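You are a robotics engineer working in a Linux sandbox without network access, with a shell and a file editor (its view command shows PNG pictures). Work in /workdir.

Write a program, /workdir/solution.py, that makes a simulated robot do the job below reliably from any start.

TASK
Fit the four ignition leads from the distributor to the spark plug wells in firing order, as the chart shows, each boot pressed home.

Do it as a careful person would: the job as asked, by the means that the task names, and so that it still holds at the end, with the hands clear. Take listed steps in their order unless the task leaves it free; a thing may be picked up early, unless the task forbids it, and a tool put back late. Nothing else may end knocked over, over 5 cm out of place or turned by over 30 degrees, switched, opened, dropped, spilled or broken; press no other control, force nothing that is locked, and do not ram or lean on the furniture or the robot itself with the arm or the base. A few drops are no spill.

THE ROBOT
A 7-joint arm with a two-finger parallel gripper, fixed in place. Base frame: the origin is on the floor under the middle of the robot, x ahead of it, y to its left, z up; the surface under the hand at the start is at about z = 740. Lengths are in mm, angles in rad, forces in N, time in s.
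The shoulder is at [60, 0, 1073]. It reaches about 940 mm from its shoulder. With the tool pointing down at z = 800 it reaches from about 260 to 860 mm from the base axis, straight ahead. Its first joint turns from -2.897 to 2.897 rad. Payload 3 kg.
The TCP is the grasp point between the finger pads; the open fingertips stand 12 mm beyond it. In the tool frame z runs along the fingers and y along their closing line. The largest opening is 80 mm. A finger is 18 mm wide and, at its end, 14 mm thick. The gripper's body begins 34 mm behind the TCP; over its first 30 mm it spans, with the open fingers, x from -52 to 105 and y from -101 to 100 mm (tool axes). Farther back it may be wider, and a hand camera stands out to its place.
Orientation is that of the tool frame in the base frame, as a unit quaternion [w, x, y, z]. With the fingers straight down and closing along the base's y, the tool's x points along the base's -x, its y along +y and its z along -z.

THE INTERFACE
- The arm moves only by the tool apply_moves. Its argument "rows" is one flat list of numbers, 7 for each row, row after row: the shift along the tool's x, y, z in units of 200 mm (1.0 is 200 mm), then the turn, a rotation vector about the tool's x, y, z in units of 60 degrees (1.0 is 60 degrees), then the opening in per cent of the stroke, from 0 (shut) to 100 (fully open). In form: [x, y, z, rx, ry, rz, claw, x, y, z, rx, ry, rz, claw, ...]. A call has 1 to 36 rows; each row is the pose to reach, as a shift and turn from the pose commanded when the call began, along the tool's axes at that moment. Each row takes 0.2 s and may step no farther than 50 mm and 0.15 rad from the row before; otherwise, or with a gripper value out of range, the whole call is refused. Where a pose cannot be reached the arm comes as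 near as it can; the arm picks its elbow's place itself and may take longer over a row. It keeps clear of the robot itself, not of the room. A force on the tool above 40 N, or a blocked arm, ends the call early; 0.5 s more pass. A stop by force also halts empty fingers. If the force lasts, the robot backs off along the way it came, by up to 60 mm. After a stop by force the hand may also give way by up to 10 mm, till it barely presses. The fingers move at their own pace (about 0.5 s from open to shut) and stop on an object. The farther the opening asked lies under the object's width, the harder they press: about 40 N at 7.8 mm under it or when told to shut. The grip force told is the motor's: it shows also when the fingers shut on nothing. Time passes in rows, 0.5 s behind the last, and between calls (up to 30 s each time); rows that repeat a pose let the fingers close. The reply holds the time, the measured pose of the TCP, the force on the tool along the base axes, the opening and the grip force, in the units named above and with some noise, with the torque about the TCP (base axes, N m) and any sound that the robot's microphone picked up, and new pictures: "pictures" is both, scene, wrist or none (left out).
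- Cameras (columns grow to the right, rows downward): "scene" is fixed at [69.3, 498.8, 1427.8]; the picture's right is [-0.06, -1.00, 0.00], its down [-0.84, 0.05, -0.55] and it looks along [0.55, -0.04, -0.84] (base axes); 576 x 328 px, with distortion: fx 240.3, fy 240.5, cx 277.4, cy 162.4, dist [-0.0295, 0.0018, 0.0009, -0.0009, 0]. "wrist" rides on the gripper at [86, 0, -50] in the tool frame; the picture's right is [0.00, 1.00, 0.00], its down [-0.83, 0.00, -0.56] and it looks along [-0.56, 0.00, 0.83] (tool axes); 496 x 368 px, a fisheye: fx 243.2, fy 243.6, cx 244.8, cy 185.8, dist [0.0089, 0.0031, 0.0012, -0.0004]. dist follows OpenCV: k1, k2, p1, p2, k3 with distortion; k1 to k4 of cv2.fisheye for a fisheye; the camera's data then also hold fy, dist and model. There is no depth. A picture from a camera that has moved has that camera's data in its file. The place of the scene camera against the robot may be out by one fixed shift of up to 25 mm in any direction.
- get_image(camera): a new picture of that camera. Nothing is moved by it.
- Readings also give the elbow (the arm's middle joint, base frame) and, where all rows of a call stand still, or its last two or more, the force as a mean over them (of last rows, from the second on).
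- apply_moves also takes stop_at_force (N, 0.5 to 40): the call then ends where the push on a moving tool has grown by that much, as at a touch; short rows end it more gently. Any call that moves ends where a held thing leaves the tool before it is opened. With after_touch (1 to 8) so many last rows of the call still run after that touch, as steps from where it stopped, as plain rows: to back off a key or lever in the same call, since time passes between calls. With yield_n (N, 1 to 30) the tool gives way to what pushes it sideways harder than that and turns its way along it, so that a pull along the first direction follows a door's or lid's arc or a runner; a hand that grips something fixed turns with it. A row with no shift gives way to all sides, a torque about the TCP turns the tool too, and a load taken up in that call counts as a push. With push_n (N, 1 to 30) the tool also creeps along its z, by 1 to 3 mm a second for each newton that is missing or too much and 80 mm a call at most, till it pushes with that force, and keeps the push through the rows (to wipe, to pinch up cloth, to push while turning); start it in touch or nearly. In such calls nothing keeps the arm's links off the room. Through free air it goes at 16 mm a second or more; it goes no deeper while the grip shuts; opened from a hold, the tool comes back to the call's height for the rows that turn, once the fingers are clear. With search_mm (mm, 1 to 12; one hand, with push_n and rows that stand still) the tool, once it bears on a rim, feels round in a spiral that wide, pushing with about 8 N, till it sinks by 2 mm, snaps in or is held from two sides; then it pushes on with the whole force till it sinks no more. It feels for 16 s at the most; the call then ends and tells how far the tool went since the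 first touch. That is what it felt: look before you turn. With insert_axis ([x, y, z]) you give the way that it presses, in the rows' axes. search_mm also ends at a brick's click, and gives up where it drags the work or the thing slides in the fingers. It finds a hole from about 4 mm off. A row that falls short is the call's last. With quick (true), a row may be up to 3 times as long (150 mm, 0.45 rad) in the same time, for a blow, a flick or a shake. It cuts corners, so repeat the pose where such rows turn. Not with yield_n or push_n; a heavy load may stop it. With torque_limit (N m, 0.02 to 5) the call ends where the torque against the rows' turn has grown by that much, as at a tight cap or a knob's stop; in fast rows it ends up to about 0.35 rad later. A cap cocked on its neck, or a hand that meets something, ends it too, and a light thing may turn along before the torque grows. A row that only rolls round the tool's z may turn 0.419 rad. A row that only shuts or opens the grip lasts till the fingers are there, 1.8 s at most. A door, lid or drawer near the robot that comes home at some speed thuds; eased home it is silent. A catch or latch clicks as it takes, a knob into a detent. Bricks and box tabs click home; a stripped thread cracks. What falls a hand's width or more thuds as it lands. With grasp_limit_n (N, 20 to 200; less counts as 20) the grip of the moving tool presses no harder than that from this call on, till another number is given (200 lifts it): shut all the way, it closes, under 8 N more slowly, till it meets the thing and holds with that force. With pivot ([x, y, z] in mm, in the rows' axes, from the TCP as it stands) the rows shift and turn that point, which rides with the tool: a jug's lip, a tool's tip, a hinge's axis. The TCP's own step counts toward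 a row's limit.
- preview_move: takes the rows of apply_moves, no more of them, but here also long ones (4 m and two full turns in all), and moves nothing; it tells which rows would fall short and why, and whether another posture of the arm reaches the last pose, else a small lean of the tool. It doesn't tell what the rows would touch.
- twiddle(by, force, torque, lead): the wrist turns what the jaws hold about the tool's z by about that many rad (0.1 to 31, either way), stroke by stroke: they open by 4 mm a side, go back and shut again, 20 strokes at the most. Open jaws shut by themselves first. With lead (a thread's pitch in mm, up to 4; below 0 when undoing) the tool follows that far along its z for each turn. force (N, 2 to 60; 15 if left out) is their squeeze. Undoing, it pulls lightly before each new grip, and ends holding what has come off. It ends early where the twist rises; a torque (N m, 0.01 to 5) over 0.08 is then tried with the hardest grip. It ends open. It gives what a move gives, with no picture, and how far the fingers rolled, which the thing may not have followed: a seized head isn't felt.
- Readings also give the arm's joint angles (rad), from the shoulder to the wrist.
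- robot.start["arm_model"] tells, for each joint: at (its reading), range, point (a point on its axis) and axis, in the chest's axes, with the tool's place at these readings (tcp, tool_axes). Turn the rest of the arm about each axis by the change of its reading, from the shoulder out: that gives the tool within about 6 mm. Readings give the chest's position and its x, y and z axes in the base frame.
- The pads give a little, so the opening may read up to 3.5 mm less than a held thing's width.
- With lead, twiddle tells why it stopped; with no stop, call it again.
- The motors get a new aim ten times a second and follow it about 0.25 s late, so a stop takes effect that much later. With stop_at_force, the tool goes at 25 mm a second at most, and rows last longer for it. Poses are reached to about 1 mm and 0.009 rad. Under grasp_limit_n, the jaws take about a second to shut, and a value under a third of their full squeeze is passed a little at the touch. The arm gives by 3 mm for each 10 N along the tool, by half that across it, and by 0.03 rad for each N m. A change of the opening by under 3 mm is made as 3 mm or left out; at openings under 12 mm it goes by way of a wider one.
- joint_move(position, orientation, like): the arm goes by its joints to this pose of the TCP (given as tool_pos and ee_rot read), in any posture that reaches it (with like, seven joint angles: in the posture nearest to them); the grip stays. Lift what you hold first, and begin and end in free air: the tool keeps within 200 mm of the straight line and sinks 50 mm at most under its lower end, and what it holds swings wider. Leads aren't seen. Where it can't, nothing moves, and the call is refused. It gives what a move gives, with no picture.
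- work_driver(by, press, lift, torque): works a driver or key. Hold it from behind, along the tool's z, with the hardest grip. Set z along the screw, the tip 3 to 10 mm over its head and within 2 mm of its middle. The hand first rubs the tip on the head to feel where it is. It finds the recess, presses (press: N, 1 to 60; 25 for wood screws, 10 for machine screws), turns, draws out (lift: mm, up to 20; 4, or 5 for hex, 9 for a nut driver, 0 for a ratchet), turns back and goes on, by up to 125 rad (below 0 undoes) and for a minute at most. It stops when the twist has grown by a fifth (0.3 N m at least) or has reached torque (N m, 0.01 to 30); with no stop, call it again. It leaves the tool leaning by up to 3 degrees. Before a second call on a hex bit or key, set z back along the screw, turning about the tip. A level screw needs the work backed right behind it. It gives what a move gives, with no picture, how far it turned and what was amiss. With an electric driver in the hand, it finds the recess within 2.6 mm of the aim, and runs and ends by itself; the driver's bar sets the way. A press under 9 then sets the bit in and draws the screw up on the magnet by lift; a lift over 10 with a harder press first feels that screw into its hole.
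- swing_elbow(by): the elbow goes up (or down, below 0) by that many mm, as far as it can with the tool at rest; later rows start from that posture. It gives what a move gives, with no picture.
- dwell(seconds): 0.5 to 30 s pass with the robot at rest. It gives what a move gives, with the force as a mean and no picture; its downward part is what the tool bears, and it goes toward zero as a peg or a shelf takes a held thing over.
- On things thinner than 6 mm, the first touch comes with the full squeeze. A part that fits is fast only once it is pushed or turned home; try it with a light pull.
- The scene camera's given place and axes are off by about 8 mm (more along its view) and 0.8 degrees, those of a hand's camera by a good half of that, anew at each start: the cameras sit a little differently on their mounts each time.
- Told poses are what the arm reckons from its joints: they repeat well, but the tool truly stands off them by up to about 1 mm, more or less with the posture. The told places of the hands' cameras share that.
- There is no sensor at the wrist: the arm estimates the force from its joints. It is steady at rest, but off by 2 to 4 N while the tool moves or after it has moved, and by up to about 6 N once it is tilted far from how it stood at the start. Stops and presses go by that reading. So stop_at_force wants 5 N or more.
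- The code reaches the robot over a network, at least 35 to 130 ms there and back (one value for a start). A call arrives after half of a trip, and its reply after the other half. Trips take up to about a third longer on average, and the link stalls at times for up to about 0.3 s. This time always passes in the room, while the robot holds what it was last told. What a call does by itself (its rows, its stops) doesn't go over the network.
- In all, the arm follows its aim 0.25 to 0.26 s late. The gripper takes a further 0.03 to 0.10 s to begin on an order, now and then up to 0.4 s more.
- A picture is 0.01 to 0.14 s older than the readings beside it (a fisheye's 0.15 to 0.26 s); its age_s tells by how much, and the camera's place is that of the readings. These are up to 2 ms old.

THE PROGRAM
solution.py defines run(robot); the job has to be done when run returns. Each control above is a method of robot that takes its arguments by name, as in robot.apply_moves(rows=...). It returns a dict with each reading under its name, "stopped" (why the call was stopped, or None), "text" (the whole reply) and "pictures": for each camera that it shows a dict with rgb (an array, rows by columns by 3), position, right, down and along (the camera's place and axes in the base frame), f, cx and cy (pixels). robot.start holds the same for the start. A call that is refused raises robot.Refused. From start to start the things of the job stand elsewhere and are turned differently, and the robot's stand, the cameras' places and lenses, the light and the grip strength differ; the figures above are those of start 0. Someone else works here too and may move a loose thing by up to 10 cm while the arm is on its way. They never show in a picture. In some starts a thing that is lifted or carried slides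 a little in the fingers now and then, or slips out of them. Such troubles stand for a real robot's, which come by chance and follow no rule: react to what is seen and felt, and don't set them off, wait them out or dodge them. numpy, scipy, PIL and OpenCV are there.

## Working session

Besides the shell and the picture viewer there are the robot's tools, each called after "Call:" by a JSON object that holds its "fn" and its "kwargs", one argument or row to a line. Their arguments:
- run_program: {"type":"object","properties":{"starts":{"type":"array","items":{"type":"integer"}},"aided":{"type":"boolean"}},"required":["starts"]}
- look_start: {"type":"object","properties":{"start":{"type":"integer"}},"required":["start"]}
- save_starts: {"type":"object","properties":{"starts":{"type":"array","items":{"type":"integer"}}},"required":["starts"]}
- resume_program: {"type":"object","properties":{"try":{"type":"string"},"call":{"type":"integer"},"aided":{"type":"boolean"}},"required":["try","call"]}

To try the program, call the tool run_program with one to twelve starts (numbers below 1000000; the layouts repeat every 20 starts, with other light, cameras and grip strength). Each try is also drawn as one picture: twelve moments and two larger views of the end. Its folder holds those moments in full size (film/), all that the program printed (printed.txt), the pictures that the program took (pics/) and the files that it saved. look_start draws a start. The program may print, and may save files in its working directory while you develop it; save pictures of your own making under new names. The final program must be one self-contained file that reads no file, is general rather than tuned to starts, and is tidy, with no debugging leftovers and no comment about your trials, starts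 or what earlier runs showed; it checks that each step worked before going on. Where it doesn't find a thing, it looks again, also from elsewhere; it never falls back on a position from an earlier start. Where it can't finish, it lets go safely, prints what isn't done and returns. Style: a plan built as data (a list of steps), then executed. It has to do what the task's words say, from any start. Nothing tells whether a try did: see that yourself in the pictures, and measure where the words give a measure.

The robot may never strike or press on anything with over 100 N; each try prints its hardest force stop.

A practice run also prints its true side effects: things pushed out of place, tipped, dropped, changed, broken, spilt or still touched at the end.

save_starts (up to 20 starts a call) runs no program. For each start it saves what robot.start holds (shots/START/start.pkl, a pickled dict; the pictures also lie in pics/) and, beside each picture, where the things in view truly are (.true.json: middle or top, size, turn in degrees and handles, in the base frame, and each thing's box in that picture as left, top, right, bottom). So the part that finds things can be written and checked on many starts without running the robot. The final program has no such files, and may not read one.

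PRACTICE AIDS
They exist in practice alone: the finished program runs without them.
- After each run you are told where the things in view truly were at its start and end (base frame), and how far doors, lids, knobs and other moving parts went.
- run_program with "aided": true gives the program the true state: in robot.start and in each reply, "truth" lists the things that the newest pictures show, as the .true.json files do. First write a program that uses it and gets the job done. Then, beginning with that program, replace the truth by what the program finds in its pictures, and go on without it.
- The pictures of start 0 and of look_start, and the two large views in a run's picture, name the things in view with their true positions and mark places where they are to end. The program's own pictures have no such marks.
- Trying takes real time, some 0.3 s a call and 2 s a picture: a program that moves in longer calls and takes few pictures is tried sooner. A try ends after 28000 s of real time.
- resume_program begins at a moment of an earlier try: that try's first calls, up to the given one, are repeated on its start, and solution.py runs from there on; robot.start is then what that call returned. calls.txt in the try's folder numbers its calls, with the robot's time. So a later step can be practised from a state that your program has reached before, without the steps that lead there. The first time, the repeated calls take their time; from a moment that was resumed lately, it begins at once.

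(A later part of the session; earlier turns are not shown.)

```bash
cd /workdir && sed -n 1,250p src/g_plan.py
```

```text
# ---------------------------------------------------------------- planning moves

HIGH = 375.0  # a height of the TCP over the table that clears the chart and the fitted leads
LANE = 465.0  # and one at which a carried lead clears them, too
GRIP_BACK = 19.0  # the fingers take a boot this far behind its shoulder
APPROACH = 60.0  # how far the open hand comes in on the table
SHORT_APPROACH = 32.0  # and among the arched cables
LEAST_PLAY = 7.0  # the open jaws are at least this much wider than what they take
WELL_ANGLES = (40, 45, -70, -80)  # between fingers and boot: holds that suit both the table and the wells
LIFT_ANGLES = (90, -90, 70, -70, 55, 110, -110, -125, -140)
STANDING_ANGLES = {50: 0, 40: 3, 60: 2, 30: 30, -40: 25, -50: 15, -60: 10, -75: 10}  # and their prices


def stacked(paths):
    return np.array([[pose[0] for pose in path] for path in paths]), np.array([[pose[1] for pose in path] for path in paths])


def held_boot(kind, angle, offset):
    """A boot in the tool frame: at an angle to the fingers, its axis this far toward their tips."""
    axis = np.array([np.sin(angle), 0, np.cos(angle)])
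    return Boot(kind, GRIP_BACK * axis - offset * hand_side(axis), axis)


def holds_at(kind, angles):
    return [held_boot(kind, angle * DEG, offset) for angle in angles for offset in ((4, 10) if kind is CABLE else (2, 7.3))]


def standing_holds(kind):
    """The holds for a boot that stands, each with its price."""
    return {held: price for angle, price in STANDING_ANGLES.items() for held in holds_at(kind, [angle])}


def hand_side(axis):
    """The direction, in the tool frame, from a held boot's axis to the hand."""
    return np.sign(axis[0]) * unit([axis[2], 0, -axis[0]])


def way_out(held):
    """The direction, in the tool frame, in which the open hand leaves a boot."""
    return unit(hand_side(held.axis) - UP)


def loop_side(held, side):
    """The direction, in the tool frame, from a held plug boot to its lead's other boot."""
    return side * np.sign(held.axis[0]) * np.array([0, 1, 0])


def hang_of(held, side):
    """Where, in the tool frame, a lead's other boot hangs beside a plug boot that is held upright."""
    return 47 * loop_side(held, side) - 3 * hand_side(held.axis)


def poses_round(held, boot, step):
    """Tool poses all round a boot's axis in which it would sit in the hand as held does."""
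    first, second = across(boot.axis)
    rolls = np.arange(0, 360, step)[:, None] * DEG
    closing = np.cos(rolls) * first + np.sin(rolls) * second
    outer = np.stack(np.broadcast_arrays(boot.axis, closing, np.cross(boot.axis, closing)), -1)
    axes = outer @ np.array([held.axis, [0, 1, 0], np.cross(held.axis, [0, 1, 0])])
    return boot.shoulder - axes @ held.shoulder, axes


def aligned(axes, held, boot):
    """The tool pose, turned least from these axes, that puts the held boot where this boot is."""
    axes = turn(swing(axes @ held.axis, boot.axis)) @ axes
    return boot.shoulder - axes @ held.shoulder, axes


def swept(distance, places, axes, parts, way):
    """The clearance at these poses and at three more along a way from each."""
    return np.array([clearance(distance, places + share * way, axes, parts) for share in (0, 0.25, 0.6, 1)])


def at_height(place, height):
    return np.append(place[:2], height)


def shortfall(gap, wanted):
    return np.maximum(wanted - gap, 0)


@dataclass
class Option:
    """One way to hold a boot at one end of a move."""
    held: Boot
    pose: tuple
    cost: float
    opening: float = 0

    def drawn_back(self, distance):
        """The pose with the open hand so far off the boot."""
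        return self.pose[0] + distance * self.pose[1] @ way_out(self.held), self.pose[1]

    @property
    def hover(self):
        """The pose with the boot's tip just over its seat."""
        return self.pose[0] + UP * (self.held.kind.tip_length + 8), self.pose[1]

    def is_like(self, other):
        return self.held is other.held and np.sum(self.pose[1] * other.pose[1]) > 2.95 and norm(self.pose[0] - other.pose[0]) < 40


@dataclass
class Move:
    """A planned path of the hand with a boot, the open hand's way in to its start, and the posture to begin in."""
    held: Boot
    path: list
    cost: float
    way_in: list = field(default_factory=list)
    opening: float = 0
    joints: np.ndarray = None
    landing: np.ndarray = None

    @property
    def poses(self):
        return self.way_in + self.path


class Planner:
    def __init__(self, arm, room):
        self.arm, self.room, self.kinematics = arm, room, arm.kinematics

    def within_reach(self, options, limit=500):
        """The cheapest options that the arm reaches, dearer where it has to strain."""
        options = sorted(options, key=lambda option: option.cost)[:limit]
        if not options:
            return []
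        _, ease = self.kinematics.postures(*stacked([[option.pose] for option in options]), STANCES[:5])
        return [replace(option, cost=option.cost + 30 * shortfall(room, 0.2)) for option, room in zip(options, ease) if room > 0.08]

    def grasps(self, lead, boot, holds):
        """The ways to take a boot in these holds, which are given with a price each."""
        room = self.room
        fingers, body = hand_balls(2 * boot.kind.radius + LEAST_PLAY)
        hand, shutting = np.concatenate([fingers, body]), np.concatenate([fingers, hand_balls(0)[0]])
        cable = lead.cable_balls()
        boots, others, own = room.boot_distance(but=boot), room.cable_distance(but=lead), ball_distance([cable])
        stray = ball_distance([cable[norm(np.cross(cable[:, :3] - boot.shoulder, boot.axis)) > 9]])
        options = []
        for held, price in holds.items():
            places, axes = poses_round(held, boot, 7.5)
            way = APPROACH * axes @ way_out(held)
            body_gap, finger_gap = (swept(room.solid_distance, places, axes, part, way).min(0) for part in (body, fingers))
            free = (body_gap > 3) & (finger_gap > 0.8)
            places, axes, way = places[free], axes[free], way[free]
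            spare = np.clip(swept(boots, places, axes, fingers, way).min(0) - 2, 0, 3)
            cost = (price + norm(held.at(-GRIP_BACK)) / 2 + shortfall(body_gap[free], 8) + 5 * shortfall(finger_gap[free], 2.5)
                    + 8 * shortfall(swept(boots, places, axes, hand, way).min(0), 3) + shortfall(spare, 3)
                    + 1.5 * shortfall(swept(own, places, axes, hand, way), 3).sum(0)
                    + 0.3 * shortfall(swept(others, places, axes, body, way), 5).sum(0)
                    + sum(6 * shortfall(clearance(distance, places, axes, shutting), 2) for distance in (boots, others, stray))
                    + sum((norm(places - missed[0]) < 25) * (15 + 30 * (axes[..., 2] @ missed[1][:, 2] > 0.8)) for missed in room.missed))
            options += [Option(held, pose, total, 2 * (boot.kind.radius + more) + LEAST_PLAY)
                        for *pose, total, more in zip(places, axes, cost, spare)]
        return self.within_reach(options)

    def seatings(self, seat, holds, lead=None, boot=None):
        """The ways to hold a boot, in these holds, as it goes down into its seat."""
        room = self.room
        fingers, body = hand_balls(2 * seat.kind.radius + 6)
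        hand = np.concatenate([fingers, body])
        boots, cables = room.boot_distance(but=boot), room.cable_distance(but=lead)
        options = []
        for held in holds:
            places, axes = poses_round(held, seat, 7.5)
            way = 40 * axes @ way_out(held)
            gap = clearance(room.solid_distance, places, axes, body)
            cost = (shortfall(gap, 15) + shortfall(clearance(room.solid_distance, places + way, axes, body), 5) / 4
                    + 8 * shortfall(clearance(boots, places, axes, hand), 4)
                    + 0.25 * shortfall(swept(cables, places, axes, hand, 110 * UP), 8).sum(0))
            options += [Option(held, pose, price) for *pose, price, free in zip(places, axes, cost, gap > 4) if free]
        return self.within_reach(options)

    def through(self, *poses):
        """A path through these poses with knots close together."""
        path = [poses[0]]
        for start, goal in zip(poses, poses[1:]):
            length = norm(goal[0] - start[0]) / 35 + norm(rotvec_of(start[1].T @ goal[1])) / 0.25
            path += self.kinematics.arc(start, goal, np.linspace(0, 1, int(length) + 2)[1:])
        return path

    def workable(self, moves):
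        """Those moves that the arm can go through, each with its posture, the best first."""
        if not moves:
            return []
        longest = max(len(move.poses) for move in moves)
        places, axes = stacked([move.poses + move.path[-1:] * (longest - len(move.poses)) for move in moves])
        for move, *path, posture, ease in zip(moves, places, axes, *self.kinematics.postures(places, axes)):
            free = clearance(self.room.solid_distance, *path, hand_balls(0)[1]).min() > 3
            move.joints = posture
            move.cost += 80 * shortfall(ease, 0.2) if ease > 0.08 and free else np.inf
        return sorted((move for move in moves if np.isfinite(move.cost)), key=lambda move: move.cost)

    def aloft(self, pose):
        """A pose high over this one, with the fingers down, and drawn toward the engine if it is far out."""
        place, axes = pose
        way = np.linspace(place, self.room.engine.world([0, -90, 0]), 30)
        near = np.append(norm((way - self.kinematics.shoulder)[:-1, :2]) < 660, True)
        return at_height(way[near.argmax()], self.room.table + HIGH), turn(swing(axes[:, 2], -UP)) @ axes

    def in_lane(self, pose):
        """A pose on the bearing of this one, high in front of the engine: there a hanging lead catches on nothing."""
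        shoulder = self.kinematics.shoulder
        reach = np.clip(norm((self.room.sockets - shoulder)[:, :2]).min() - 100, 380, 560)
        return at_height(shoulder + reach * level(azimuth_of(pose[0] - shoulder)), self.room.table + LANE), self.aloft(pose)[1]

    def way_down(self, grasp, drop):
        """The open hand's way to a boot. Among the cables it comes from above, lest the fingers thread a loop."""
        if grasp.pose[0][2] < self.room.table + 30:
            return [grasp.drawn_back(APPROACH)]
        place, axes = grasp.drawn_back(SHORT_APPROACH)
        return self.through(self.aloft((place, axes)), (place + drop * UP, axes), (place, axes))

    def pickups(self, lead, boot, holds):
        """Moves that lift a lead by a boot."""
        grasps = sorted(self.grasps(lead, boot, holds), key=lambda grasp: grasp.cost)[:16]
        return self.workable([Move(grasp.held, self.through(grasp.pose, grasp.hover, self.aloft(grasp.pose)), grasp.cost,
                                   self.way_down(grasp, 30), grasp.opening) for grasp in grasps])

    def layings(self, held, start, sweep):
        """Moves that lay a lifted lead on a free part of the table, where it is easy to take.

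        The hand comes down from so far along its y as sweep says, which spreads a loop that hangs straight down.
        """
        room, shoulder, moves = self.room, self.kinematics.shoulder, []
        cases = lattice(span(-600, 600, 25), span(-250, 200, 25), span(-50, 50, 25) * DEG)
        spots = room.engine.world(cases * [1, 1, 0]) + (held.kind.radius + 1 - COVER_HEIGHT) * UP
        frames = np.column_stack([spots, azimuth_of(spots - shoulder) + cases[:, 2]])
        lead_area = placed(frames, lattice((-45, 0, 45), span(-30, 190, 44), [0]))
        hand_area = placed(frames, lattice((-105, 0, 105), span(-20, 140, 40), [45]))
        others = np.minimum(room.boot_distance()(lead_area), room.cable_distance()(lead_area))
        cost = (np.abs(norm((spots - shoulder)[:, :2]) - 500) / 8 + 8 * np.abs(cases[:, 2]) + norm((spots - start)[:, :2]) / 20
                + shortfall(room.table_margin(lead_area).min(1), 45) + shortfall(others, 25).sum(1) / 8
                + shortfall(room.solid_distance(hand_area).min(1), 20)
                + shortfall(room.engine_distance(lead_area).min(1), 20) / 2)
        for index in np.argsort(cost)[:30]:
            places, axes = poses_round(held, Boot(held.kind, spots[index], -level(frames[index, 3])), 90)
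            upper = (axes @ hand_side(held.axis))[:, 2].argmax()
            end = Option(held, (places[upper], axes[upper]), cost[index])
            beside = end.pose[0] + 70 * UP + sweep * end.pose[1][:, 1], end.pose[1]
            path = self.through(self.in_lane(end.pose), self.aloft(end.pose), beside, end.hover)
            moves.append(Move(held, path + [end.pose], end.cost))
        return self.workable(moves)

    def standing_places(self, seat):
        """Places on the cover where a lead's free boot can stand beside this seat, and the cost of each."""
        room = self.room
        local = lattice(span(-140, 140, 4), span(-28, 28, 4), [0])
        spots = room.engine.world(local)
```

```bash
cd /workdir && cat src/h2_scout.py src/e_room.py
```

```text
# ---------------------------------------------------------------- looking

# Each sight is a target and the place to see it from, in the engine frame.
TABLE_SIGHTS = (((-380, 30, -60), (-380, -90, 220)), ((-330, 30, -60), (-170, -40, 230)), ((0, -20, 0), (0, -130, 330)),
                ((330, 30, -60), (170, -40, 230)), ((380, 30, -60), (380, -90, 220)))
ENGINE_SIGHTS = (((20, 40, 70), (190, -110, 250)), ((0, 50, 70), (0, -130, 330)),
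                 ((-20, 40, 70), (-190, -110, 250)), ((0, 70, 70), (0, 70, 380)))
MEASURING_SIGHTS = ((-70, -10, 220), (-90, 20, 230), (0, -40, 190), (60, 0, 210), (90, 20, 230), (130, -25, 200))  # heading, tilt, range
HOME_WITHIN = 4.0
FITTING_ORDER = (1, 2, 0, 3)  # of the towers: so the fitted cables leave the most room for the next


class Scout:
    """Takes the wrist camera round and keeps what is known of the room up to date."""

    def __init__(self, hand):
        self.hand, self.arm, self.room, self.planner = hand, hand.arm, hand.room, hand.planner
        self.engine_views = []
        self.pops = 0  # how many had been heard when the seated boots were last looked at

    def look(self, target, eye, axes=None):
        """A view of a target from near this eye point, in a list; none if there is no such place."""
        for pose, joints in self.planner.viewpoints(target, eye + 25 * self.hand.variation(3), axes):
            self.hand.reach(pose, joints)
            if self.arm.opening < 80:
                self.arm.set_jaws(80)
            return [self.arm.photo()]
        return []

    def look_round(self, sights):
        sights = self.room.engine.world(sights)
        backward = norm(sights[-1, 1] - self.arm.pose[0]) < norm(sights[0, 1] - self.arm.pose[0])
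        return [view for sight in sights[::-1 if backward else 1] for view in self.look(*sight)]

    def look_closely(self, target, spread=1.1):
        toward = azimuth_of(self.arm.kinematics.shoulder - target)
        return [view for side in (-spread, spread) for view in self.look(target, target + 130 * level(toward + side) + 150 * UP)]

    def engine_guesses(self):
        """Places where the engine may stand: in both cameras' pictures, then as the hand's camera goes round."""
        arm, kinematics = self.arm, self.arm.kinematics
        yield from sorted((spot_engine(arm.photo(camera)) for camera in ("wrist", "scene")), key=lambda found: -found[1])
        for bearing in span(-90, 90, 45) * DEG + 0.2 * self.hand.variation(1):
            place = at_height(kinematics.shoulder + 420 * level(bearing), TABLE_Z + HIGH + 30)
            arm.travel(self.planner.through(arm.pose, (place, lean(bearing, -0.2))))
            yield spot_engine(arm.photo())

    def find_engine(self):
        for guess, score in self.engine_guesses():
            if score > 0.3:
                self.room.place(guess)
                for view in self.look_round([((0, 40, 0), (0, -20, 350))]):
                    engine, score = spot_engine(view)
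                    note("engine", score)  # DEV
                    if score > 0.65:
                        self.arm.gains = white_balance(view, engine)
                        return self.room.place(engine)
        raise Trouble("the engine is not in sight")

    def measure_engine(self):
        room, views = self.room, []
        target = room.engine.world([0, 40, 10])
        for heading, tilt, distance in MEASURING_SIGHTS:
            axes = lean(room.engine.azimuth + heading * DEG, tilt * DEG)
            views += self.look(target, target - distance * axes @ CAMERA_SIGHT, axes)
        views += self.look_round([((0, 140, 0), (0, -30, 300))])
        self.arm.mount, engine, room.sockets = calibrate(views, room.engine)
        room.place(engine, spot_chart(views, engine))
        self.engine_views = views

    def read_wiring(self):
        room, chart = self.room, self.room.chart
        views = self.engine_views
        views += self.look(chart.world([0, 30, 60]), chart.world([0, -230, 270]), lean(chart.azimuth, 15 * DEG))
        wells, towers = room.sockets[:4], room.sockets[4:]
        first, firing_order = collared_tower(views, towers), read_chart(views, chart)
        for number, tower in enumerate(FITTING_ORDER):
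            room.seats[number, PLUG] = Boot(PLUG, wells[firing_order[(tower - first) % 4] - 1], -UP)
            room.seats[number, PIN] = Boot(PIN, towers[tower], -UP)

    def sight_of_free_boots(self, views, known):
        return Sight([view.without([boot.corners() for boot in known]) for view in views], self.room.engine)

    def places_on_engine(self):
        places = self.room.engine.world(lattice(span(-300, 300, 6), span(-180, 240, 6), span(-62, 82, 6)))
        return places[self.room.engine_distance(places) > 4]

    def survey_table(self):
        """Find the loose leads: on the table or, if one is missing there, on the engine. Gives the views."""
        room = self.room
        fitted = [boot for lead in room.fitted.values() for boot in lead.boots.values()]
        views = self.look_round(TABLE_SIGHTS)
        room.map_table(Sight(views, room.engine))
        places = room.engine.world(lattice(span(-680, 680, 5), span(-330, 330, 5), [-60]))
        places = places[room.engine_distance(places) > 0]
        room.loose = self.sight_of_free_boots(views, fitted).leads_among(places)
        if len(room.leads) < 4:
            views += self.look_round(ENGINE_SIGHTS)
            room.loose = self.sight_of_free_boots(views, fitted).leads_among(np.concatenate([places, self.places_on_engine()]))
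        note("  loose", ["".join(kind.name[0] for kind in lead.boots) + str(lead.side) for lead in room.loose]); note_state(self, "loose")  # DEV
        if not room.loose:
            raise Trouble("no loose lead is in sight")
        return views

    def study(self, lead, target, views):
        """Look closely at a place on a loose lead, and bring the lead's shape up to date."""
        sight = Sight(views + self.look_closely(target), self.room.engine)
        for kind, boot in lead.boots.items():
            boot, score = sight.search(kind, boot.row[None])[0]
            if score < 0.4:
                raise Trouble("the lead is no longer where it was")
            lead.boots[kind] = sight.laid_flat(sight.refine(boot))
            if kind is PLUG: note_truth("study", lead.boots[kind])  # DEV
        lead.line = sight.trace(*lead.boots.values())

    def watch_leads(self):
        """Look over the engine: see how deep each boot sits in its seat, and find those that are in none."""
        room = self.room
        views = self.look_round(ENGINE_SIGHTS)
        for number, lead in room.fitted.items():
            views += [view for kind, boot in lead.boots.items() if not room.is_home(number, kind)
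                      for view in self.look_closely(boot.tail)]
        sight = Sight(views, room.engine)
        entered = {number: [boot for kind in (PLUG, PIN) for boot in self.in_seat(sight, number, kind)] for number in room.fitted}
        self.pops = self.arm.heard["pop"]
        for number, boots in entered.items():
            lead = room.fitted[number]
            if len(boots) == 1:
                boots = boots + self.free_end(views, sum(entered.values(), []), lead, boots[0])
            if boots:
                lead.boots, lead.line = {boot.kind: boot for boot in boots}, sight.trace(*boots)
            else:
                room.loose.append(room.fitted.pop(number))
        note_state(self, "watch")  # DEV

    def in_seat(self, sight, number, kind):
        """A boot that was put into its seat, in a list, as it shows now; none if it isn't there.

        One that has snapped is home until a pop is heard. Else it must not stand out, and must have been pressed hard.
        """
        room, lead, seat = self.room, self.room.fitted[number], self.room.seats[number, kind]
        if room.is_home(number, kind) and self.arm.heard["pop"] == self.pops and sight.presence(seat) > 0.5:
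            return [seat]
        if room.is_entered(number, kind):
            firm = room.is_home(number, kind) or lead.grasps[kind] > 2
            for rise in (sight.standout(seat, room.boot_distance(but=lead.boots[kind])), 0):
                if sight.presence(seat.raised(rise)) > 1:
                    return [seat if firm and rise < HOME_WITHIN else seat.raised(max(rise, HOME_WITHIN))]
        return []

    def free_end(self, views, seated, lead, anchor):
        """The boot at the other end of the cable from this seated one, in a list; none if it doesn't show clearly."""
        room, kind = self.room, other_kind(anchor.kind)
        known = ball_distance([boot.balls() for other in room.loose for boot in other.boots.values()])
        places = self.places_on_engine()
        places = places[known(places) > 0]
        watched = lead.boots.get(kind, anchor).tail
        for reach, enough in ((130, 0.4), (CABLE_LENGTH, 0.3), (CABLE_LENGTH, LEAST_SUPPORT)):
            sight, whole = self.sight_of_free_boots(views, seated), Sight(views, room.engine)
            found = [Lead({anchor.kind: anchor, kind: boot}, whole.trace(anchor, boot))
                     for boot in sight.boots_among(places[norm(places - anchor.tail) < reach], [kind])]
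            best = max(found, key=whole.support, default=None)
            boot = best.boots[kind] if best and whole.support(best) > LEAST_SUPPORT else None
            note("  free", [round(whole.support(one), 2) for one in found], *([room.engine.local(boot.tip).round(), sight.is_clear(boot)] if boot else []))  # DEV
            if boot and (sight.is_clear(boot) or whole.support(best) > enough) and norm(boot.tail - watched) < 60:
                note_truth("free", boot)  # DEV
                return [boot]
            watched = boot.tail if boot else whole.trace(anchor)[-1]
            views += self.look_closely(watched, self.hand.random.uniform(0.5, 2))
        return []

# ---------------------------------------------------------------- room for the hand

CAMERA_PLACE = np.array([86.0, 0.0, -50.0])
CAMERA_SIGHT = unit([-0.56, 0.0, 0.83])


def balls(radius, *ticks):
    centres = lattice(*ticks)
    return np.column_stack([centres, np.full(len(centres), float(radius))])


def hand_balls(opening):
    """Balls (x, y, z, radius in the tool frame) that fill the fingers, and those that fill the rest."""
    sides = np.array([-1, 1])
    gap = opening / 2
    fingers = [balls(4, (-5.5, 5.5), np.outer(sides, [gap + 4, gap + 10]).ravel(), (-3, 8.5)),
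               balls(6, (-4, 4), sides * (gap + 15), [-12]),
               balls(6, (-4.5, 4.5), sides * (gap + 21), [-25]),
               balls(10, [0], sides * (gap + 14), [-21])]
    body = [balls(12, (-10, 10), span(-92, 92, 23), [-45]),
            balls(27, [0], span(-78, 78, 26), (-62, -90)),
            balls(10, (-30, -44), (-10, 10), (-58, -82)),
            balls(25, [98], [0], [-67]),
            balls(16, [68], [0], [-84]), balls(16, [44], [0], [-96]),
            balls(48, [0], [0], (-135, -170)), balls(72, [0], [0], (-215, -260))]
    return np.concatenate(fingers), np.concatenate(body)


def post_distance(points, top, radius):
    """The distance to an upright cylinder that ends at this top."""
    side, above = norm(points[..., :2] - top[:2]) - radius, points[..., 2] - top[2]
    return np.hypot(np.maximum(side, 0), np.maximum(above, 0)) + np.minimum(np.maximum(side, above), 0)


class Room:
    """What the hand must not strike: table, engine and chart, and what it should not brush: the leads."""

    def __init__(self):
        self.engine = self.sockets = self.chart = self.chart_half_width = self.off_table = None
        self.seats = {}  # (a lead's number, kind) -> the boot as it sits when home
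        self.fitted = {}  # number -> the lead, once one of its boots is in its seat
        self.loose = []
        self.missed = []  # the poses of the grasps that failed since the last good one

    def place(self, engine, chart=None):
        """Note where the engine stands; until the chart is found, all the room behind the engine counts as taken."""
        self.engine = engine
        self.chart = chart or Frame(engine.world([0, 165, -COVER_HEIGHT]), engine.azimuth)
        self.chart_half_width = 212.0 if chart else 330.0

    @property
    def leads(self):
        return [*self.fitted.values(), *self.loose]

    def is_home(self, number, kind):
        return number in self.fitted and self.fitted[number].boots.get(kind) is self.seats[number, kind]

    def is_entered(self, number, kind):
        boot, mouth = self.fitted[number].boots.get(kind), self.seats[number, kind].shoulder
        return boot is not None and norm((boot.tip - mouth)[:2]) < 3 and boot.tip[2] < mouth[2] - 1.5

    def burial(self, lead):
        """How much a loose lead lies under others; below 0 for one that lies on the engine."""
        under = sum(lead.lies_under(other) for other in self.loose if other is not lead)
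        return 60 * under - max(lead.line[:, 2].max() - self.table - 15, 0)

    @property
    def table(self):
        return self.engine.origin[2] - COVER_HEIGHT

    def map_table(self, sight):
        """Note the places round the engine where the green table top does not show."""
        ticks = span(-720, 720, 16), span(-400, 400, 16)
        places = self.engine.world(lattice(*ticks, [-COVER_HEIGHT]))
        top = (sight.vote("green", places, 0.05) > 0.4) | (self.engine_distance(places) < 40)
        top = ndimage.binary_closing(top.reshape(len(ticks[0]), -1), iterations=3)
        self.off_table = places[~ndimage.binary_fill_holes(top).ravel()]

    def table_margin(self, points):
        return cKDTree(self.off_table[:, :2]).query(points[..., :2])[0]

    def engine_distance(self, points):
        local = self.engine.local(points)
        return np.min([box_distance(local, (-159, -46, -80), (159, 46, 0)),
                       box_distance(local, (-164, -54, -80), (164, 51, -22)),
                       box_distance(local, (-186, -73, -80), (186, 172, -58)),
                       box_distance(local, (-52, 98, -80), (0, 138, -12)),
                       post_distance(local, np.array([0, 118, 10]), 42),
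                       post_distance(np.abs(local - [0, 118, -80]), np.array([20, 20, 107]), 11)], 0)

    def chart_distance(self, points):
        u, v, z = np.moveaxis(self.chart.local(points), -1, 0)
        face = z * np.sin(CHART_LEAN) - v * np.cos(CHART_LEAN)
        return np.max([face, np.abs(u) - self.chart_half_width, z - 270, v - 210], 0) - 6

    def solid_distance(self, points):
        return np.min([points[..., 2] - self.table, self.engine_distance(points), self.chart_distance(points)], 0)

    def boot_distance(self, but=None):
        """Tells the distance to the boots and to the roots of their cables, which yield only a few mm."""
        boots = [boot for lead in self.leads for boot in lead.boots.values() if boot is not but]
        roots = [np.column_stack([boot.at(span(-60, -40, 5)), np.full(5, -4)]) for boot in boots]
        return ball_distance([boot.balls() for boot in boots] + roots)

    def cable_distance(self, but=None):
        return ball_distance([lead.cable_balls() for lead in self.leads if lead is not but])

    def any_distance(self):
        parts = self.solid_distance, self.boot_distance(), self.cable_distance()
        return lambda points: np.min([distance(points) for distance in parts], 0)


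def ball_distance(groups):
    """A function that gives the distance from points to the nearest of these balls, up to about 120 mm."""
    spheres = np.concatenate(groups + [np.zeros((1, 4))])
    tree, radii = cKDTree(spheres[:, :3]), np.append(spheres[:, 3], 0)

    def distance(points):
        gaps, nearest = tree.query(points, distance_upper_bound=120)
        return np.minimum(gaps, 120) - radii[nearest]

    return distance


def carried(places, axes, points):
    """Tool-frame points at each of many poses."""
    return places[:, None] + points[:, :3] @ axes.transpose(0, 2, 1)


def clearance(distance, places, axes, parts):
    """The least gap between these balls and what the distance function describes, at each pose."""
    return (distance(carried(places, axes, parts)) - parts[:, 3]).min(1)
```

```bash
cd /workdir && cat src/b_view.py src/d_leads.py | cut -c1-170
```

```text
# ---------------------------------------------------------------- pictures

class View:
    """A picture, its camera and the colour classes of its pixels."""

    def __init__(self, picture, tool=None, masks=()):
        self.picture, self.tool, self.masks = picture, tool, list(masks)
        self.middle = np.array([picture["cx"], picture["cy"]])
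        self.remount(np.zeros(7))

    def remount(self, mount):
        """Correct the camera's told place by a shift and a turn along its own axes, and its focal length."""
        self.mount = mount
        told = np.array([self.picture[name] for name in ("right", "down", "along")], float).T
        self.position = np.array(self.picture["position"], float) + told @ mount[:3]
        self.axes = told @ turn(mount[3:6])
        self.focal = np.array([self.picture["f"], self.picture.get("fy", self.picture["f"])]) * (1 + mount[6])
        return self

    def without(self, masks):
        """This view, blind to some convex bodies, each given by its corners."""
        return View(self.picture, self.tool, self.masks + masks).remount(self.mount)

    def project(self, points):
        x, y, z = np.moveaxis((points - self.position) @ self.axes, -1, 0)
        k = self.picture.get("dist", np.zeros(5))
        if self.picture.get("model") == "fisheye":
            radius = np.hypot(x, y) + 1e-9
            angle = np.arctan2(radius, z)
            a2 = angle * angle
            scale = angle * (1 + a2 * (k[0] + a2 * (k[1] + a2 * (k[2] + a2 * k[3])))) / radius
        else:
            z = np.maximum(z, 1e-3)
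            r2 = np.minimum((x * x + y * y) / (z * z), 3)
            scale = (1 + r2 * (k[0] + r2 * k[1])) / z
        return np.stack([x * scale, y * scale], -1) * self.focal + self.middle

    def sample(self, image, points):
        """The values of an image of this view where these points show; 0 outside it."""
        return pick(image, self.project(points))

    @cached_property
    def colour(self):
        return cv2.GaussianBlur(np.asarray(self.picture["rgb"], np.float32), (0, 0), 0.6)

    @cached_property
    def shares(self):
        """The shares of red, green and blue in each pixel."""
        lifted = self.colour + 6
        return np.moveaxis(lifted / lifted.sum(-1, keepdims=True), -1, 0)

    @cached_property
    def seen(self):
        """1 where the picture shows neither a masked body nor the lens's rim."""
        rows, columns = np.indices(self.colour.shape[:2])
        mask = np.ones(rows.shape, np.uint8)
        if self.tool is not None:
            mask[np.hypot(columns - self.middle[0], rows - self.middle[1]) > 1.07 * self.focal[0]] = 0
        for corners in self.masks:
            cv2.fillConvexPoly(mask, cv2.convexHull(self.project(corners).round().astype(np.int32)), 0)
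        return cv2.erode(mask, np.ones((5, 5), np.uint8), borderValue=0).astype(np.float32)

    @cached_property
    def red(self):
        r, g, _ = self.shares
        return ramp(r - g, 0.17, 0.3) * self.seen

    @cached_property
    def blue(self):
        r, g, b = self.shares
        return ramp(b - np.maximum(r, g), 0.03, 0.11) * self.seen

    @cached_property
    def green(self):
        r, g, b = self.shares
        return ramp(g - (r + b) / 2, 0.02, 0.04) * ramp(g - np.maximum(r, b), -0.03, 0) * self.seen

    @cached_property
    def cable(self):
        r, g, b = self.shares
        return ramp(b - np.maximum(r, g), 0.09, 0.19) * self.seen

    @cached_property
    def ridge(self):
        """Like cable, but highest along the middle of a thin stripe."""
        fine, wide = (cv2.GaussianBlur(self.cable, (0, 0), sigma) for sigma in (1.5, 9))
        return 1.4 * fine * (1 - 0.7 * wide)

    @cached_property
    def opponent(self):
        """Brightness and two colour differences, for finding edges."""
        mix = np.array([[1 / 3, 1 / 3, 1 / 3], [-1.25, 2.5, -1.25], [0.8, 0, -0.8]], np.float32)
        return cv2.GaussianBlur(self.colour, (0, 0), 0.6) @ mix.T

    @cached_property
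    def brass(self):
        """Yellow to red, as brass mirrors the cover that it stands on."""
        r, g, b = self.shares
        return ramp(r - b, 0.1, 0.18) * ramp(r - g, -0.02, 0.03) * self.seen

    @cached_property
    def rubber(self):
        """Dark grey, also where the cover's red blurs into it."""
        r, g, b = self.shares
        grey = ramp(np.abs(g - (r + b) / 2), 0.048, 0.018) * ramp(np.abs(r - b - 0.04), 0.14, 0.07)
        tinged = ramp(np.abs(r - g - 0.1), 0.14, 0.06) * ramp(np.abs(g - b - 0.01), 0.055, 0.025)
        return np.maximum(grey, tinged) * ramp(self.colour.max(-1), 115, 80) * self.seen


def pick(image, pixels):
    """Interpolate an image at any array of pixel places."""
    flat = pixels.reshape(-1, 2).astype(np.float32)
    count = len(flat)
    sheet = np.concatenate([flat, np.zeros((1024 - count % 1024, 2), np.float32)]).reshape(-1, 1024, 2)
    values = cv2.remap(image, sheet, None, cv2.INTER_LINEAR)
    return values.reshape((-1,) + image.shape[2:])[:count].reshape(pixels.shape[:-1] + image.shape[2:])


def hand_outline(pose, opening):
    """Convex parts of what the wrist camera sees of the hand."""
    gap = opening / 2
    parts = [lattice((-60, 22), (y, y + 21), (-70, -29)) for y in range(-105, 105, 21)]
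    for side in (-1, 1):
        pad = lattice((-10, 10), side * np.array([gap - 1, gap + 15]), (-8, 13))
        root = lattice((-12, 12), side * np.array([gap + 8, gap + 29]), (-40, -24))
        parts += [pad, root, np.concatenate([pad[pad[:, 2] < 0], root[root[:, 2] > -30]])]
    return [pose[0] + part @ pose[1].T for part in parts]


# ---------------------------------------------------------------- finding the leads

BOOT_BACK = 34.0  # from a boot's shoulder back to where the cable leaves it
CABLE_RADIUS = 3.5
CABLE_LENGTH = 344.0
TRACE_STEP = 8.0
LEAST_SUPPORT = 0.12


@dataclass(frozen=True)
class Kind:
    name: str
    radius: float
    tip_radius: float
    tip_length: float
    tip_colour: str


PLUG = Kind("plug boot", 9.5, 6.0, 28.0, "rubber")
PIN = Kind("distributor boot", 8.0, 3.25, 15.0, "brass")
CABLE = Kind("cable", CABLE_RADIUS, CABLE_RADIUS, 8.0, "cable")  # a piece of cable is taken like a thin boot


def other_kind(kind):
    return PIN if kind is PLUG else PLUG


@dataclass(eq=False)
class Boot:
    """A boot by the middle of its shoulder and the direction of its tip."""
    kind: Kind
    shoulder: np.ndarray
    axis: np.ndarray

    def at(self, along):
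        return self.shoulder + np.multiply.outer(along, self.axis)

    @property
    def tip(self):
        return self.at(self.kind.tip_length)

    @property
    def tail(self):
        return self.at(-BOOT_BACK)

    @property
    def row(self):
        return np.concatenate([self.at(-12), self.axis])

    def balls(self):
        body, tip = span(-27, -3, 6), span(4, self.kind.tip_length - 4, 6)
        radii = np.repeat([self.kind.radius, self.kind.tip_radius], [len(body), len(tip)])
        return np.column_stack([self.at(np.concatenate([body, tip])), radii])

    def corners(self):
        """Points round the body, for masking it."""
        ring = level(span(0, 330, 30) * DEG)[:, :2] @ across(self.axis)
        rings = (0, self.kind.radius), (8 - BOOT_BACK, self.kind.radius), (2 - BOOT_BACK, CABLE_RADIUS)
        return np.concatenate([self.at(along) + radius * ring for along, radius in rings])

    def raised(self, height):
        return Boot(self.kind, self.shoulder + height * UP, self.axis)

    def into(self, pose):
        return Boot(self.kind, (self.shoulder - pose[0]) @ pose[1], self.axis @ pose[1])

    def out_of(self, pose):
        return Boot(self.kind, pose[0] + pose[1] @ self.shoulder, pose[1] @ self.axis)


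@dataclass(eq=False)
class Lead:
    """A lead's boots by their kind, as far as they were seen, and its cable's centre line from the first of them."""
    boots: dict
    line: np.ndarray
    grasps: Counter = field(default_factory=Counter)  # how often each boot was taken on the engine

    @property
    def side(self):
        """1 if the cable runs off to the left of the plug boot, seen from its tip and from above, else -1."""
        plug = self.boots.get(PLUG) or self.boots[PIN]
        return 1 if np.cross(plug.axis, plug.shoulder - self.line[-4:].mean(0))[2] > 0 else -1

    @property
    def is_relaxed(self):
        """Whether the lead lies in the shape in which it will hang, with its boots side by side."""
        if len(self.boots) < 2:
            return False
        plug, pin = self.boots[PLUG], self.boots[PIN]
        outward, gap = self.side * unit(np.cross(plug.axis, UP)), pin.tail - plug.tail
        return gap @ outward > 20 and -33 < gap @ plug.axis < 18 and -15 * DEG < np.arctan2(pin.axis @ outward, pin.axis @ plug.axis) < 36 * DEG

    @property
    def huddling(self):
        """How surely (0 to 1) the boots will hang close together, as they do where the loop is bent toward the plug boot."""
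        return ramp(self.side * self.bulk()[1], 0.15, 0) if self.is_relaxed else 0

    def bulk(self, up=UP):
        """Where the cable lies from the plug boot: along its axis, across it, and toward a hand that comes from up."""
        axis = self.boots[PLUG].axis
        sideways = unit(np.cross(axis, up))
        return np.array([axis, sideways, np.cross(sideways, axis)]) @ unit(self.line.mean(0) - self.line[0])

    def cable_pieces(self):
        """Pieces of the cable, each pointing to the nearer boot."""
        return [Boot(CABLE, line[index], unit(line[index] - line[index + 4]))
                for index in (3, 9, 15, 19) for line in (self.line, self.line[::-1])]

    def lies_under(self, other):
        """Whether the other lead crosses over this one."""
        mine, others = (np.concatenate([lead.cable_balls()] + [boot.balls() for boot in lead.boots.values()]) for lead in (self, other))
        apart = others[:, None] - mine
        crossing = norm(apart[..., :2]) < 6
        return crossing.any() and apart[crossing, 2].mean() > 0

    def cable_balls(self):
        points = np.concatenate([self.line, (self.line[1:] + self.line[:-1]) / 2])
        return np.column_stack([points, np.full(len(points), CABLE_RADIUS)])


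def boot_of(kind, row):
    return Boot(kind, row[:3] + 12 * unit(row[3:]), unit(row[3:]))


def arch(first, second):
    """The likely line of the cable between two boots that stand upright."""
    angles, chord = span(0, 180, 4)[:, None] * DEG, second.tail - first.tail
    height = np.sqrt(max(CABLE_LENGTH ** 2 - 1.2 * norm(chord) ** 2, 0)) / 2.15
    return first.tail + chord * (1 - np.cos(angles)) / 2 + height * np.sin(angles) * UP


def box_distance(points, low, high):
    excess = np.maximum(np.array(low) - points, points - np.array(high))
    return norm(np.maximum(excess, 0)) + np.minimum(excess.max(-1), 0)


def solid_gap(local):
    """The distance from points in the engine frame to the valve cover or the table."""
    return np.minimum(box_distance(local, (-158, -45, -80), (158, 45, 0)), local[..., 2] + COVER_HEIGHT)


def directions(count):
    """Unit vectors spread evenly over the sphere."""
    height = 1 - (2 * np.arange(count) + 1) / count
    return np.sqrt(1 - height ** 2)[:, None] * level(2.39996 * np.arange(count)) + height[:, None] * UP


class Sight:
    """Several views of the room as it stands, and what they show together."""

    def __init__(self, views, engine):
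        self.views, self.engine = views, engine

    def trust(self, view, points):
        """How much a view tells about these points: nothing if they are hidden, less from afar."""
        eye = self.engine.local(view.position)
        ray = self.engine.local(points) - eye + 1e-6
        weight = view.sample(view.seen, points) * np.maximum(ramp(norm(ray), 540, 320), 0.08)
        for box in (((-158, -45, -80), (158, 45, -2)), ((-33, 85, -80), (33, 151, 9))):
            near, far = np.sort((np.array(box).reshape(2, *[1] * (ray.ndim - 1), 3) - eye) / ray, 0)
            weight = weight * (np.maximum(near.max(-1), 0) > np.minimum(far.min(-1), 1))
        return weight

    def vote(self, colour, points, doubt=0.3, along=None):
        """The share of the views that show this colour class at each point, or on a line along a direction."""
        weights = [self.trust(view, points) for view in self.views]
        if along is not None:
            weights = [weight * ramp(norm(np.cross(along, unit(points - view.position))), 0.1, 0.6)
                       for view, weight in zip(self.views, weights)]
        votes = sum(w * view.sample(getattr(view, colour), points) for view, w in zip(self.views, weights))
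        return votes / (sum(weights) + doubt)

    def boot_match(self, kind, rows):
        """How well (up to 1) a boot shows in each of these poses, given as its middle and axis."""
        axis = unit(rows[:, 3:])
        shoulder = rows[:, :3] + 12 * axis
        radius, length = kind.radius, kind.tip_length
        terms = (("rubber", lattice((-25, -14, -3), (-0.7 * radius, 0.7 * radius)), 0.3),
                 (kind.tip_colour, lattice(length * np.array([0.35, 0.6, 0.82]), [0]), 0.2),
                 ("cable", lattice((-37, -43), [0]), 0.25),
                 ("rubber", lattice((-20, -7), (-radius - 3.5, radius + 3.5)), -0.11),
                 ("rubber", np.concatenate([lattice([length / 2], (-kind.tip_radius - 5, kind.tip_radius + 5)),
                                            lattice([length + 5], (-2, 2))]), -0.14))
        totals, weights = np.zeros((len(terms), len(rows))), np.full((len(terms), len(rows)), 0.2)
        for view in self.views:
            toward = unit(view.position - shoulder)
            side, facing = np.cross(toward, axis), np.sum(toward * axis, 1)[:, None]
            trust = self.trust(view, rows[:, :3])[:, None]
            for index, (colour, pattern, share) in enumerate(terms):
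                evidence = 2 * getattr(view, colour) - view.seen + view.cable * (share > 0 and colour != "cable")
                along = pattern[:, 0]
                points = shoulder[:, None] + pattern[:, :1] * axis[:, None] + pattern[:, 1:] * unit(side)[:, None]
                beyond = np.maximum(along, -26 - along)
                peeping = ramp(beyond * norm(side)[:, None] - radius * np.abs(facing), -1, 2)
                weight = trust * np.where((beyond > 0) & (along * facing < 0), peeping, 1)
                totals[index] += (weight * view.sample(evidence, points)).mean(1)
                weights[index] += weight.mean(1)
        sunk = -solid_gap(self.engine.local(shoulder + length * axis))
        return [share for _, _, share in terms] @ (totals / weights) + 0.05 * ramp(sunk, -4, -1.5) - 0.35 * ramp(sunk, 1, 9)

    def search(self, kind, seeds, keep=8):
        """The boots that the best of these seed poses lead to, each with its score, the best first."""
        random = np.random.default_rng(0)
        rows = seeds[np.argsort(-self.boot_match(kind, seeds))[:keep]]
        for size in np.geomspace(4, 0.7, 7):
            moves = random.normal(size=(60, 6)) * np.repeat([size, size / 22], 3) * (np.arange(60) > 0)[:, None]
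            tried = rows[:, None] + moves
            values = self.boot_match(kind, tried.reshape(-1, 6)).reshape(len(rows), -1)
            rows, scores = tried[np.arange(len(rows)), values.argmax(1)], values.max(1)
        return [(boot_of(kind, rows[index]), scores[index]) for index in np.argsort(-scores)]

    def seeds_among(self, places, axes):
        """The poses, at these places and with these axes, that show rubber with a cable behind it."""
        places = places[self.vote("rubber", places) > 0.55]
        seeds = np.hstack([np.repeat(places, len(axes), 0), np.tile(axes, (len(places), 1))])
        return seeds[self.vote("cable", seeds[:, :3] - 28 * seeds[:, 3:]) > 0.4]

    def boots_among(self, places, kinds=(PLUG, PIN)):
        """All boots whose middle lies at one of these places."""
        seeds, found = self.seeds_among(places, np.concatenate([directions(160), level(span(0, 350, 10) * DEG)])), []
        for kind in kinds if len(seeds) else ():
            scores = self.boot_match(kind, seeds)
            while scores.max() > 0.25:
                near = norm(seeds[:, :3] - seeds[scores.argmax(), :3]) < 17
                found.append(self.search(kind, seeds[near], keep=6)[0])
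                scores[near] = 0
        boots = []
        for boot, score in sorted(found, key=lambda pair: -pair[1]):
            if score > 0.55 and all(norm(boot.balls()[:, None, :3] - other.balls()[:, :3]).min() > 7 for other in boots):
                boots.append(boot)
                note("    found", boot.kind.name, self.engine.local(boot.shoulder), boot.axis @ self.engine.axes, score)  # DEV
        return [self.laid_flat(self.refine(boot)) for boot in boots]

    def leads_among(self, places):
        """All leads that have a boot at one of these places; boots are paired by the cable that shows between them."""
        boots, leads = self.boots_among(places), []
        pairs = [Lead({PLUG: plug, PIN: pin}, self.trace(plug, pin)) for plug, pin in permutations(boots, 2)
                 if plug.kind is PLUG and pin.kind is PIN and norm(plug.tail - pin.tail) < CABLE_LENGTH - 40]
        note("    pairs", [(round(norm(lead.line[0] - lead.line[-1])), round(self.support(lead), 2)) for lead in pairs])  # DEV
        merits = {lead: self.support(lead) + 0.12 * lead.is_relaxed for lead in pairs if any(map(self.is_clear, lead.boots.values()))}
        for lead in sorted(merits, key=merits.get, reverse=True):
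            if merits[lead] > LEAST_SUPPORT and all(boot in boots for boot in lead.boots.values()):
                boots = [boot for boot in boots if boot not in lead.boots.values()]
                leads.append(lead)
        return leads + [Lead({boot.kind: boot}, self.trace(boot)) for boot in boots if self.is_clear(boot)]

    def is_clear(self, boot):
        return self.search(boot.kind, boot.row[None])[0][1] > 0.66

    def support(self, lead):
        """How well a lead's line follows a cable from boot to boot, without gaps or kinks."""
        votes = self.vote("ridge", np.linspace(lead.line[:-1], lead.line[1:], 3, endpoint=False))
        kinks = np.sum(np.diff(lead.line, 2, axis=0) ** 2) / TRACE_STEP ** 2
        gap = norm(lead.line[-1] - list(lead.boots.values())[-1].tail)
        return (votes.mean() + votes.min()) / 2 - kinks / 15 - gap / 100

    def laid_flat(self, boot):
        """A boot that all but lies on the table is taken to lie on it."""
        middle, height = boot.at(-12), self.engine.origin[2] - COVER_HEIGHT + boot.kind.radius
        if abs(boot.axis[2]) > 0.11 or middle[2] > height + 4.5:
            return boot
        return boot_of(boot.kind, np.array([*middle[:2], height, *boot.axis[:2], 0]))

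    def refine(self, boot, stiffness=0.25):
        """Fit a boot's outline to the edges in the views; stiffness holds it to its pose so far."""

        def moved(x):
            return boot_of(boot.kind, boot.row + x / [1, 1, 1, 25, 25, 25])

        def misfit(x):
            errors = [weight * np.sum((view.project(outline(moved(x), view)[0]) - pixels) * normals, 1)
                      for view, pixels, normals, weight in edges]
            return np.concatenate(errors + [stiffness * x])

        x = np.zeros(6)
        for reach in (2.6, 1.8, 1.3):
            edges = []
            for view in self.views:
                points, outward, usable = outline(moved(x), view)
                pixels, normals, strength = nearest_edges(view, points, outward, reach)
                edges.append((view, pixels, normals, usable * strength * (self.trust(view, points) > 0.3)))
            x = least_squares(misfit, x, loss="soft_l1", f_scale=0.4).x
        return moved(x)

    def standout(self, seat, other_boots):
        """How far a boot stands out of its seat, told by where its cable begins."""
        rises, total = span(-3, seat.kind.tip_length - 2, 0.25), 0
        for view in self.views:
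            toward = unit(view.position - seat.tail)
            points = seat.at(-BOOT_BACK - rises[:, None] - span(-4, 4, 0.5)) + CABLE_RADIUS * unit(toward * [1, 1, 0])
            open_sight = other_boots(points[:, ::8, None] + span(15, 90, 5)[:, None] * toward).min((1, 2)) > 0
            weight = open_sight * self.trust(view, points).min(1) * ramp(norm(toward[:2]), 0.25, 0.6)
            total = total + weight * ramp(view.sample(view.cable, points) @ np.sign(span(-4, 4, 0.5)) / 8, 0.3, 1)
        note("    standout", seat.kind.name, rises[total.argmax()], total.max())  # DEV
        return max(rises[total.argmax()], 0) if total.max() > 0.3 else 0

    def presence(self, boot):
        """How well (up to 2) rubber, with a cable coming out of it, shows where this boot should be."""
        body, cable = boot.at(span(-30, -14, 4)), boot.at(span(-46, -38, 4))
        terms = (("rubber", body, 1), ("cable", body, 0.5), ("cable", cable, 1))
        return sum(share * self.vote(colour, points, 0.01).mean() for colour, points, share in terms)

    def trace(self, boot, other=None):
        """Follow the cable from a boot, toward its other boot if that is known; gives its centre line."""
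        bends = np.concatenate([[[0, 0]]] + [size * level(span(0, 315, 45) * DEG + size)[:, :2] for size in (0.17, 0.4)])
        lines, headings, scores = boot.tail[None, None], -boot.axis[None], np.zeros(1)
        for remaining in span(CABLE_LENGTH - TRACE_STEP, 0, -TRACE_STEP):
            first, second = across(headings)
            tried = unit(headings[:, None] + bends[:, :1] * first[:, None] + bends[:, 1:] * second[:, None])
            points = lines[:, -1:] + TRACE_STEP * tried
            gains = self.vote("ridge", points, 0.8, tried) - 0.5 * norm(bends) ** 2
            gains -= ramp(self.engine.local(points)[..., 2] + COVER_HEIGHT, 3, -2)
            if other is not None:
                lead_in = min(remaining, 12)
                gains -= np.maximum(norm(points - other.at(-BOOT_BACK - lead_in)) - remaining + lead_in - 8, 0) / 10
            totals = (scores[:, None] + gains).ravel()
            order = np.argsort(-totals)
            order = order[np.sort(np.unique(points.reshape(-1, 3)[order] // 2.5, axis=0, return_index=True)[1])][:120]
            lines = np.concatenate([lines[order // len(bends)], points.reshape(-1, 1, 3)[order]], 1)
            headings, scores = tried.reshape(-1, 3)[order], totals[order]
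        return lines[0]


def outline(boot, view):
    """Points on a boot's outline in a view, the outward direction at each, and which of them can show."""
    kind, axis = boot.kind, boot.axis
    toward = unit(view.position - boot.shoulder)
    side = unit(np.cross(axis, toward))
    front = np.cross(side, axis)
    facing, broadside = toward @ axis, toward @ front
    along = np.concatenate([np.linspace(-23, -3, 7), np.linspace(3, kind.tip_length - 4, 7), [-37]])
    radii = np.repeat([kind.radius, kind.tip_radius, CABLE_RADIUS], [7, 7, 1])[:, None]
    beyond = np.where(along > 0, along, -26 - along)
    behind_body = (along * facing < 0) & (radii[:, 0] < kind.radius)
    usable = ~behind_body | (beyond * broadside > kind.radius * abs(facing))
    end_on = unit(boot.tip - view.position) @ axis
    onward = axis * np.sqrt(1 - end_on ** 2) + front * end_on
    ends = [boot.at(kind.tip_length - 3) + (kind.tip_radius - 3) * np.sign(end_on) * front + 3 * onward,
            boot.tail + CABLE_RADIUS * front,
            boot.shoulder + (kind.tip_radius if facing > 0 else kind.radius) * front]
    end_use = [2.0 * (facing > -0.8), 2.0 * (-0.9 < facing < 0.6), 2.0 * (kind is PIN and abs(facing) < 0.8)]
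    return (np.concatenate([boot.at(along) + radii * side, boot.at(along) - radii * side, ends]),
            np.array([side] * len(along) + [-side] * len(along) + [onward, onward, onward]),
            np.concatenate([usable, usable, end_use]))


def nearest_edges(view, points, outward, reach):
    """The strongest edge within reach (mm) of each point, the normal in the picture, and its strength."""
    pixels = view.project(points)
    per_mm = view.project(points + outward) - pixels
    normals = unit(per_mm)
    width = np.maximum(reach * norm(per_mm), 1.5)[:, None] * span(-1, 1, 0.05)
    line = pixels[:, None] + width[..., None] * normals[:, None]
    contrast = norm(pick(view.opponent, line + 0.8 * normals[:, None]) - pick(view.opponent, line - 0.8 * normals[:, None]))
    best = contrast.argmax(1)
    inside = (best > 0) & (best < width.shape[1] - 1)
    return line[np.arange(len(line)), best], normals, inside * ramp(contrast.max(1), 5, 22)
```

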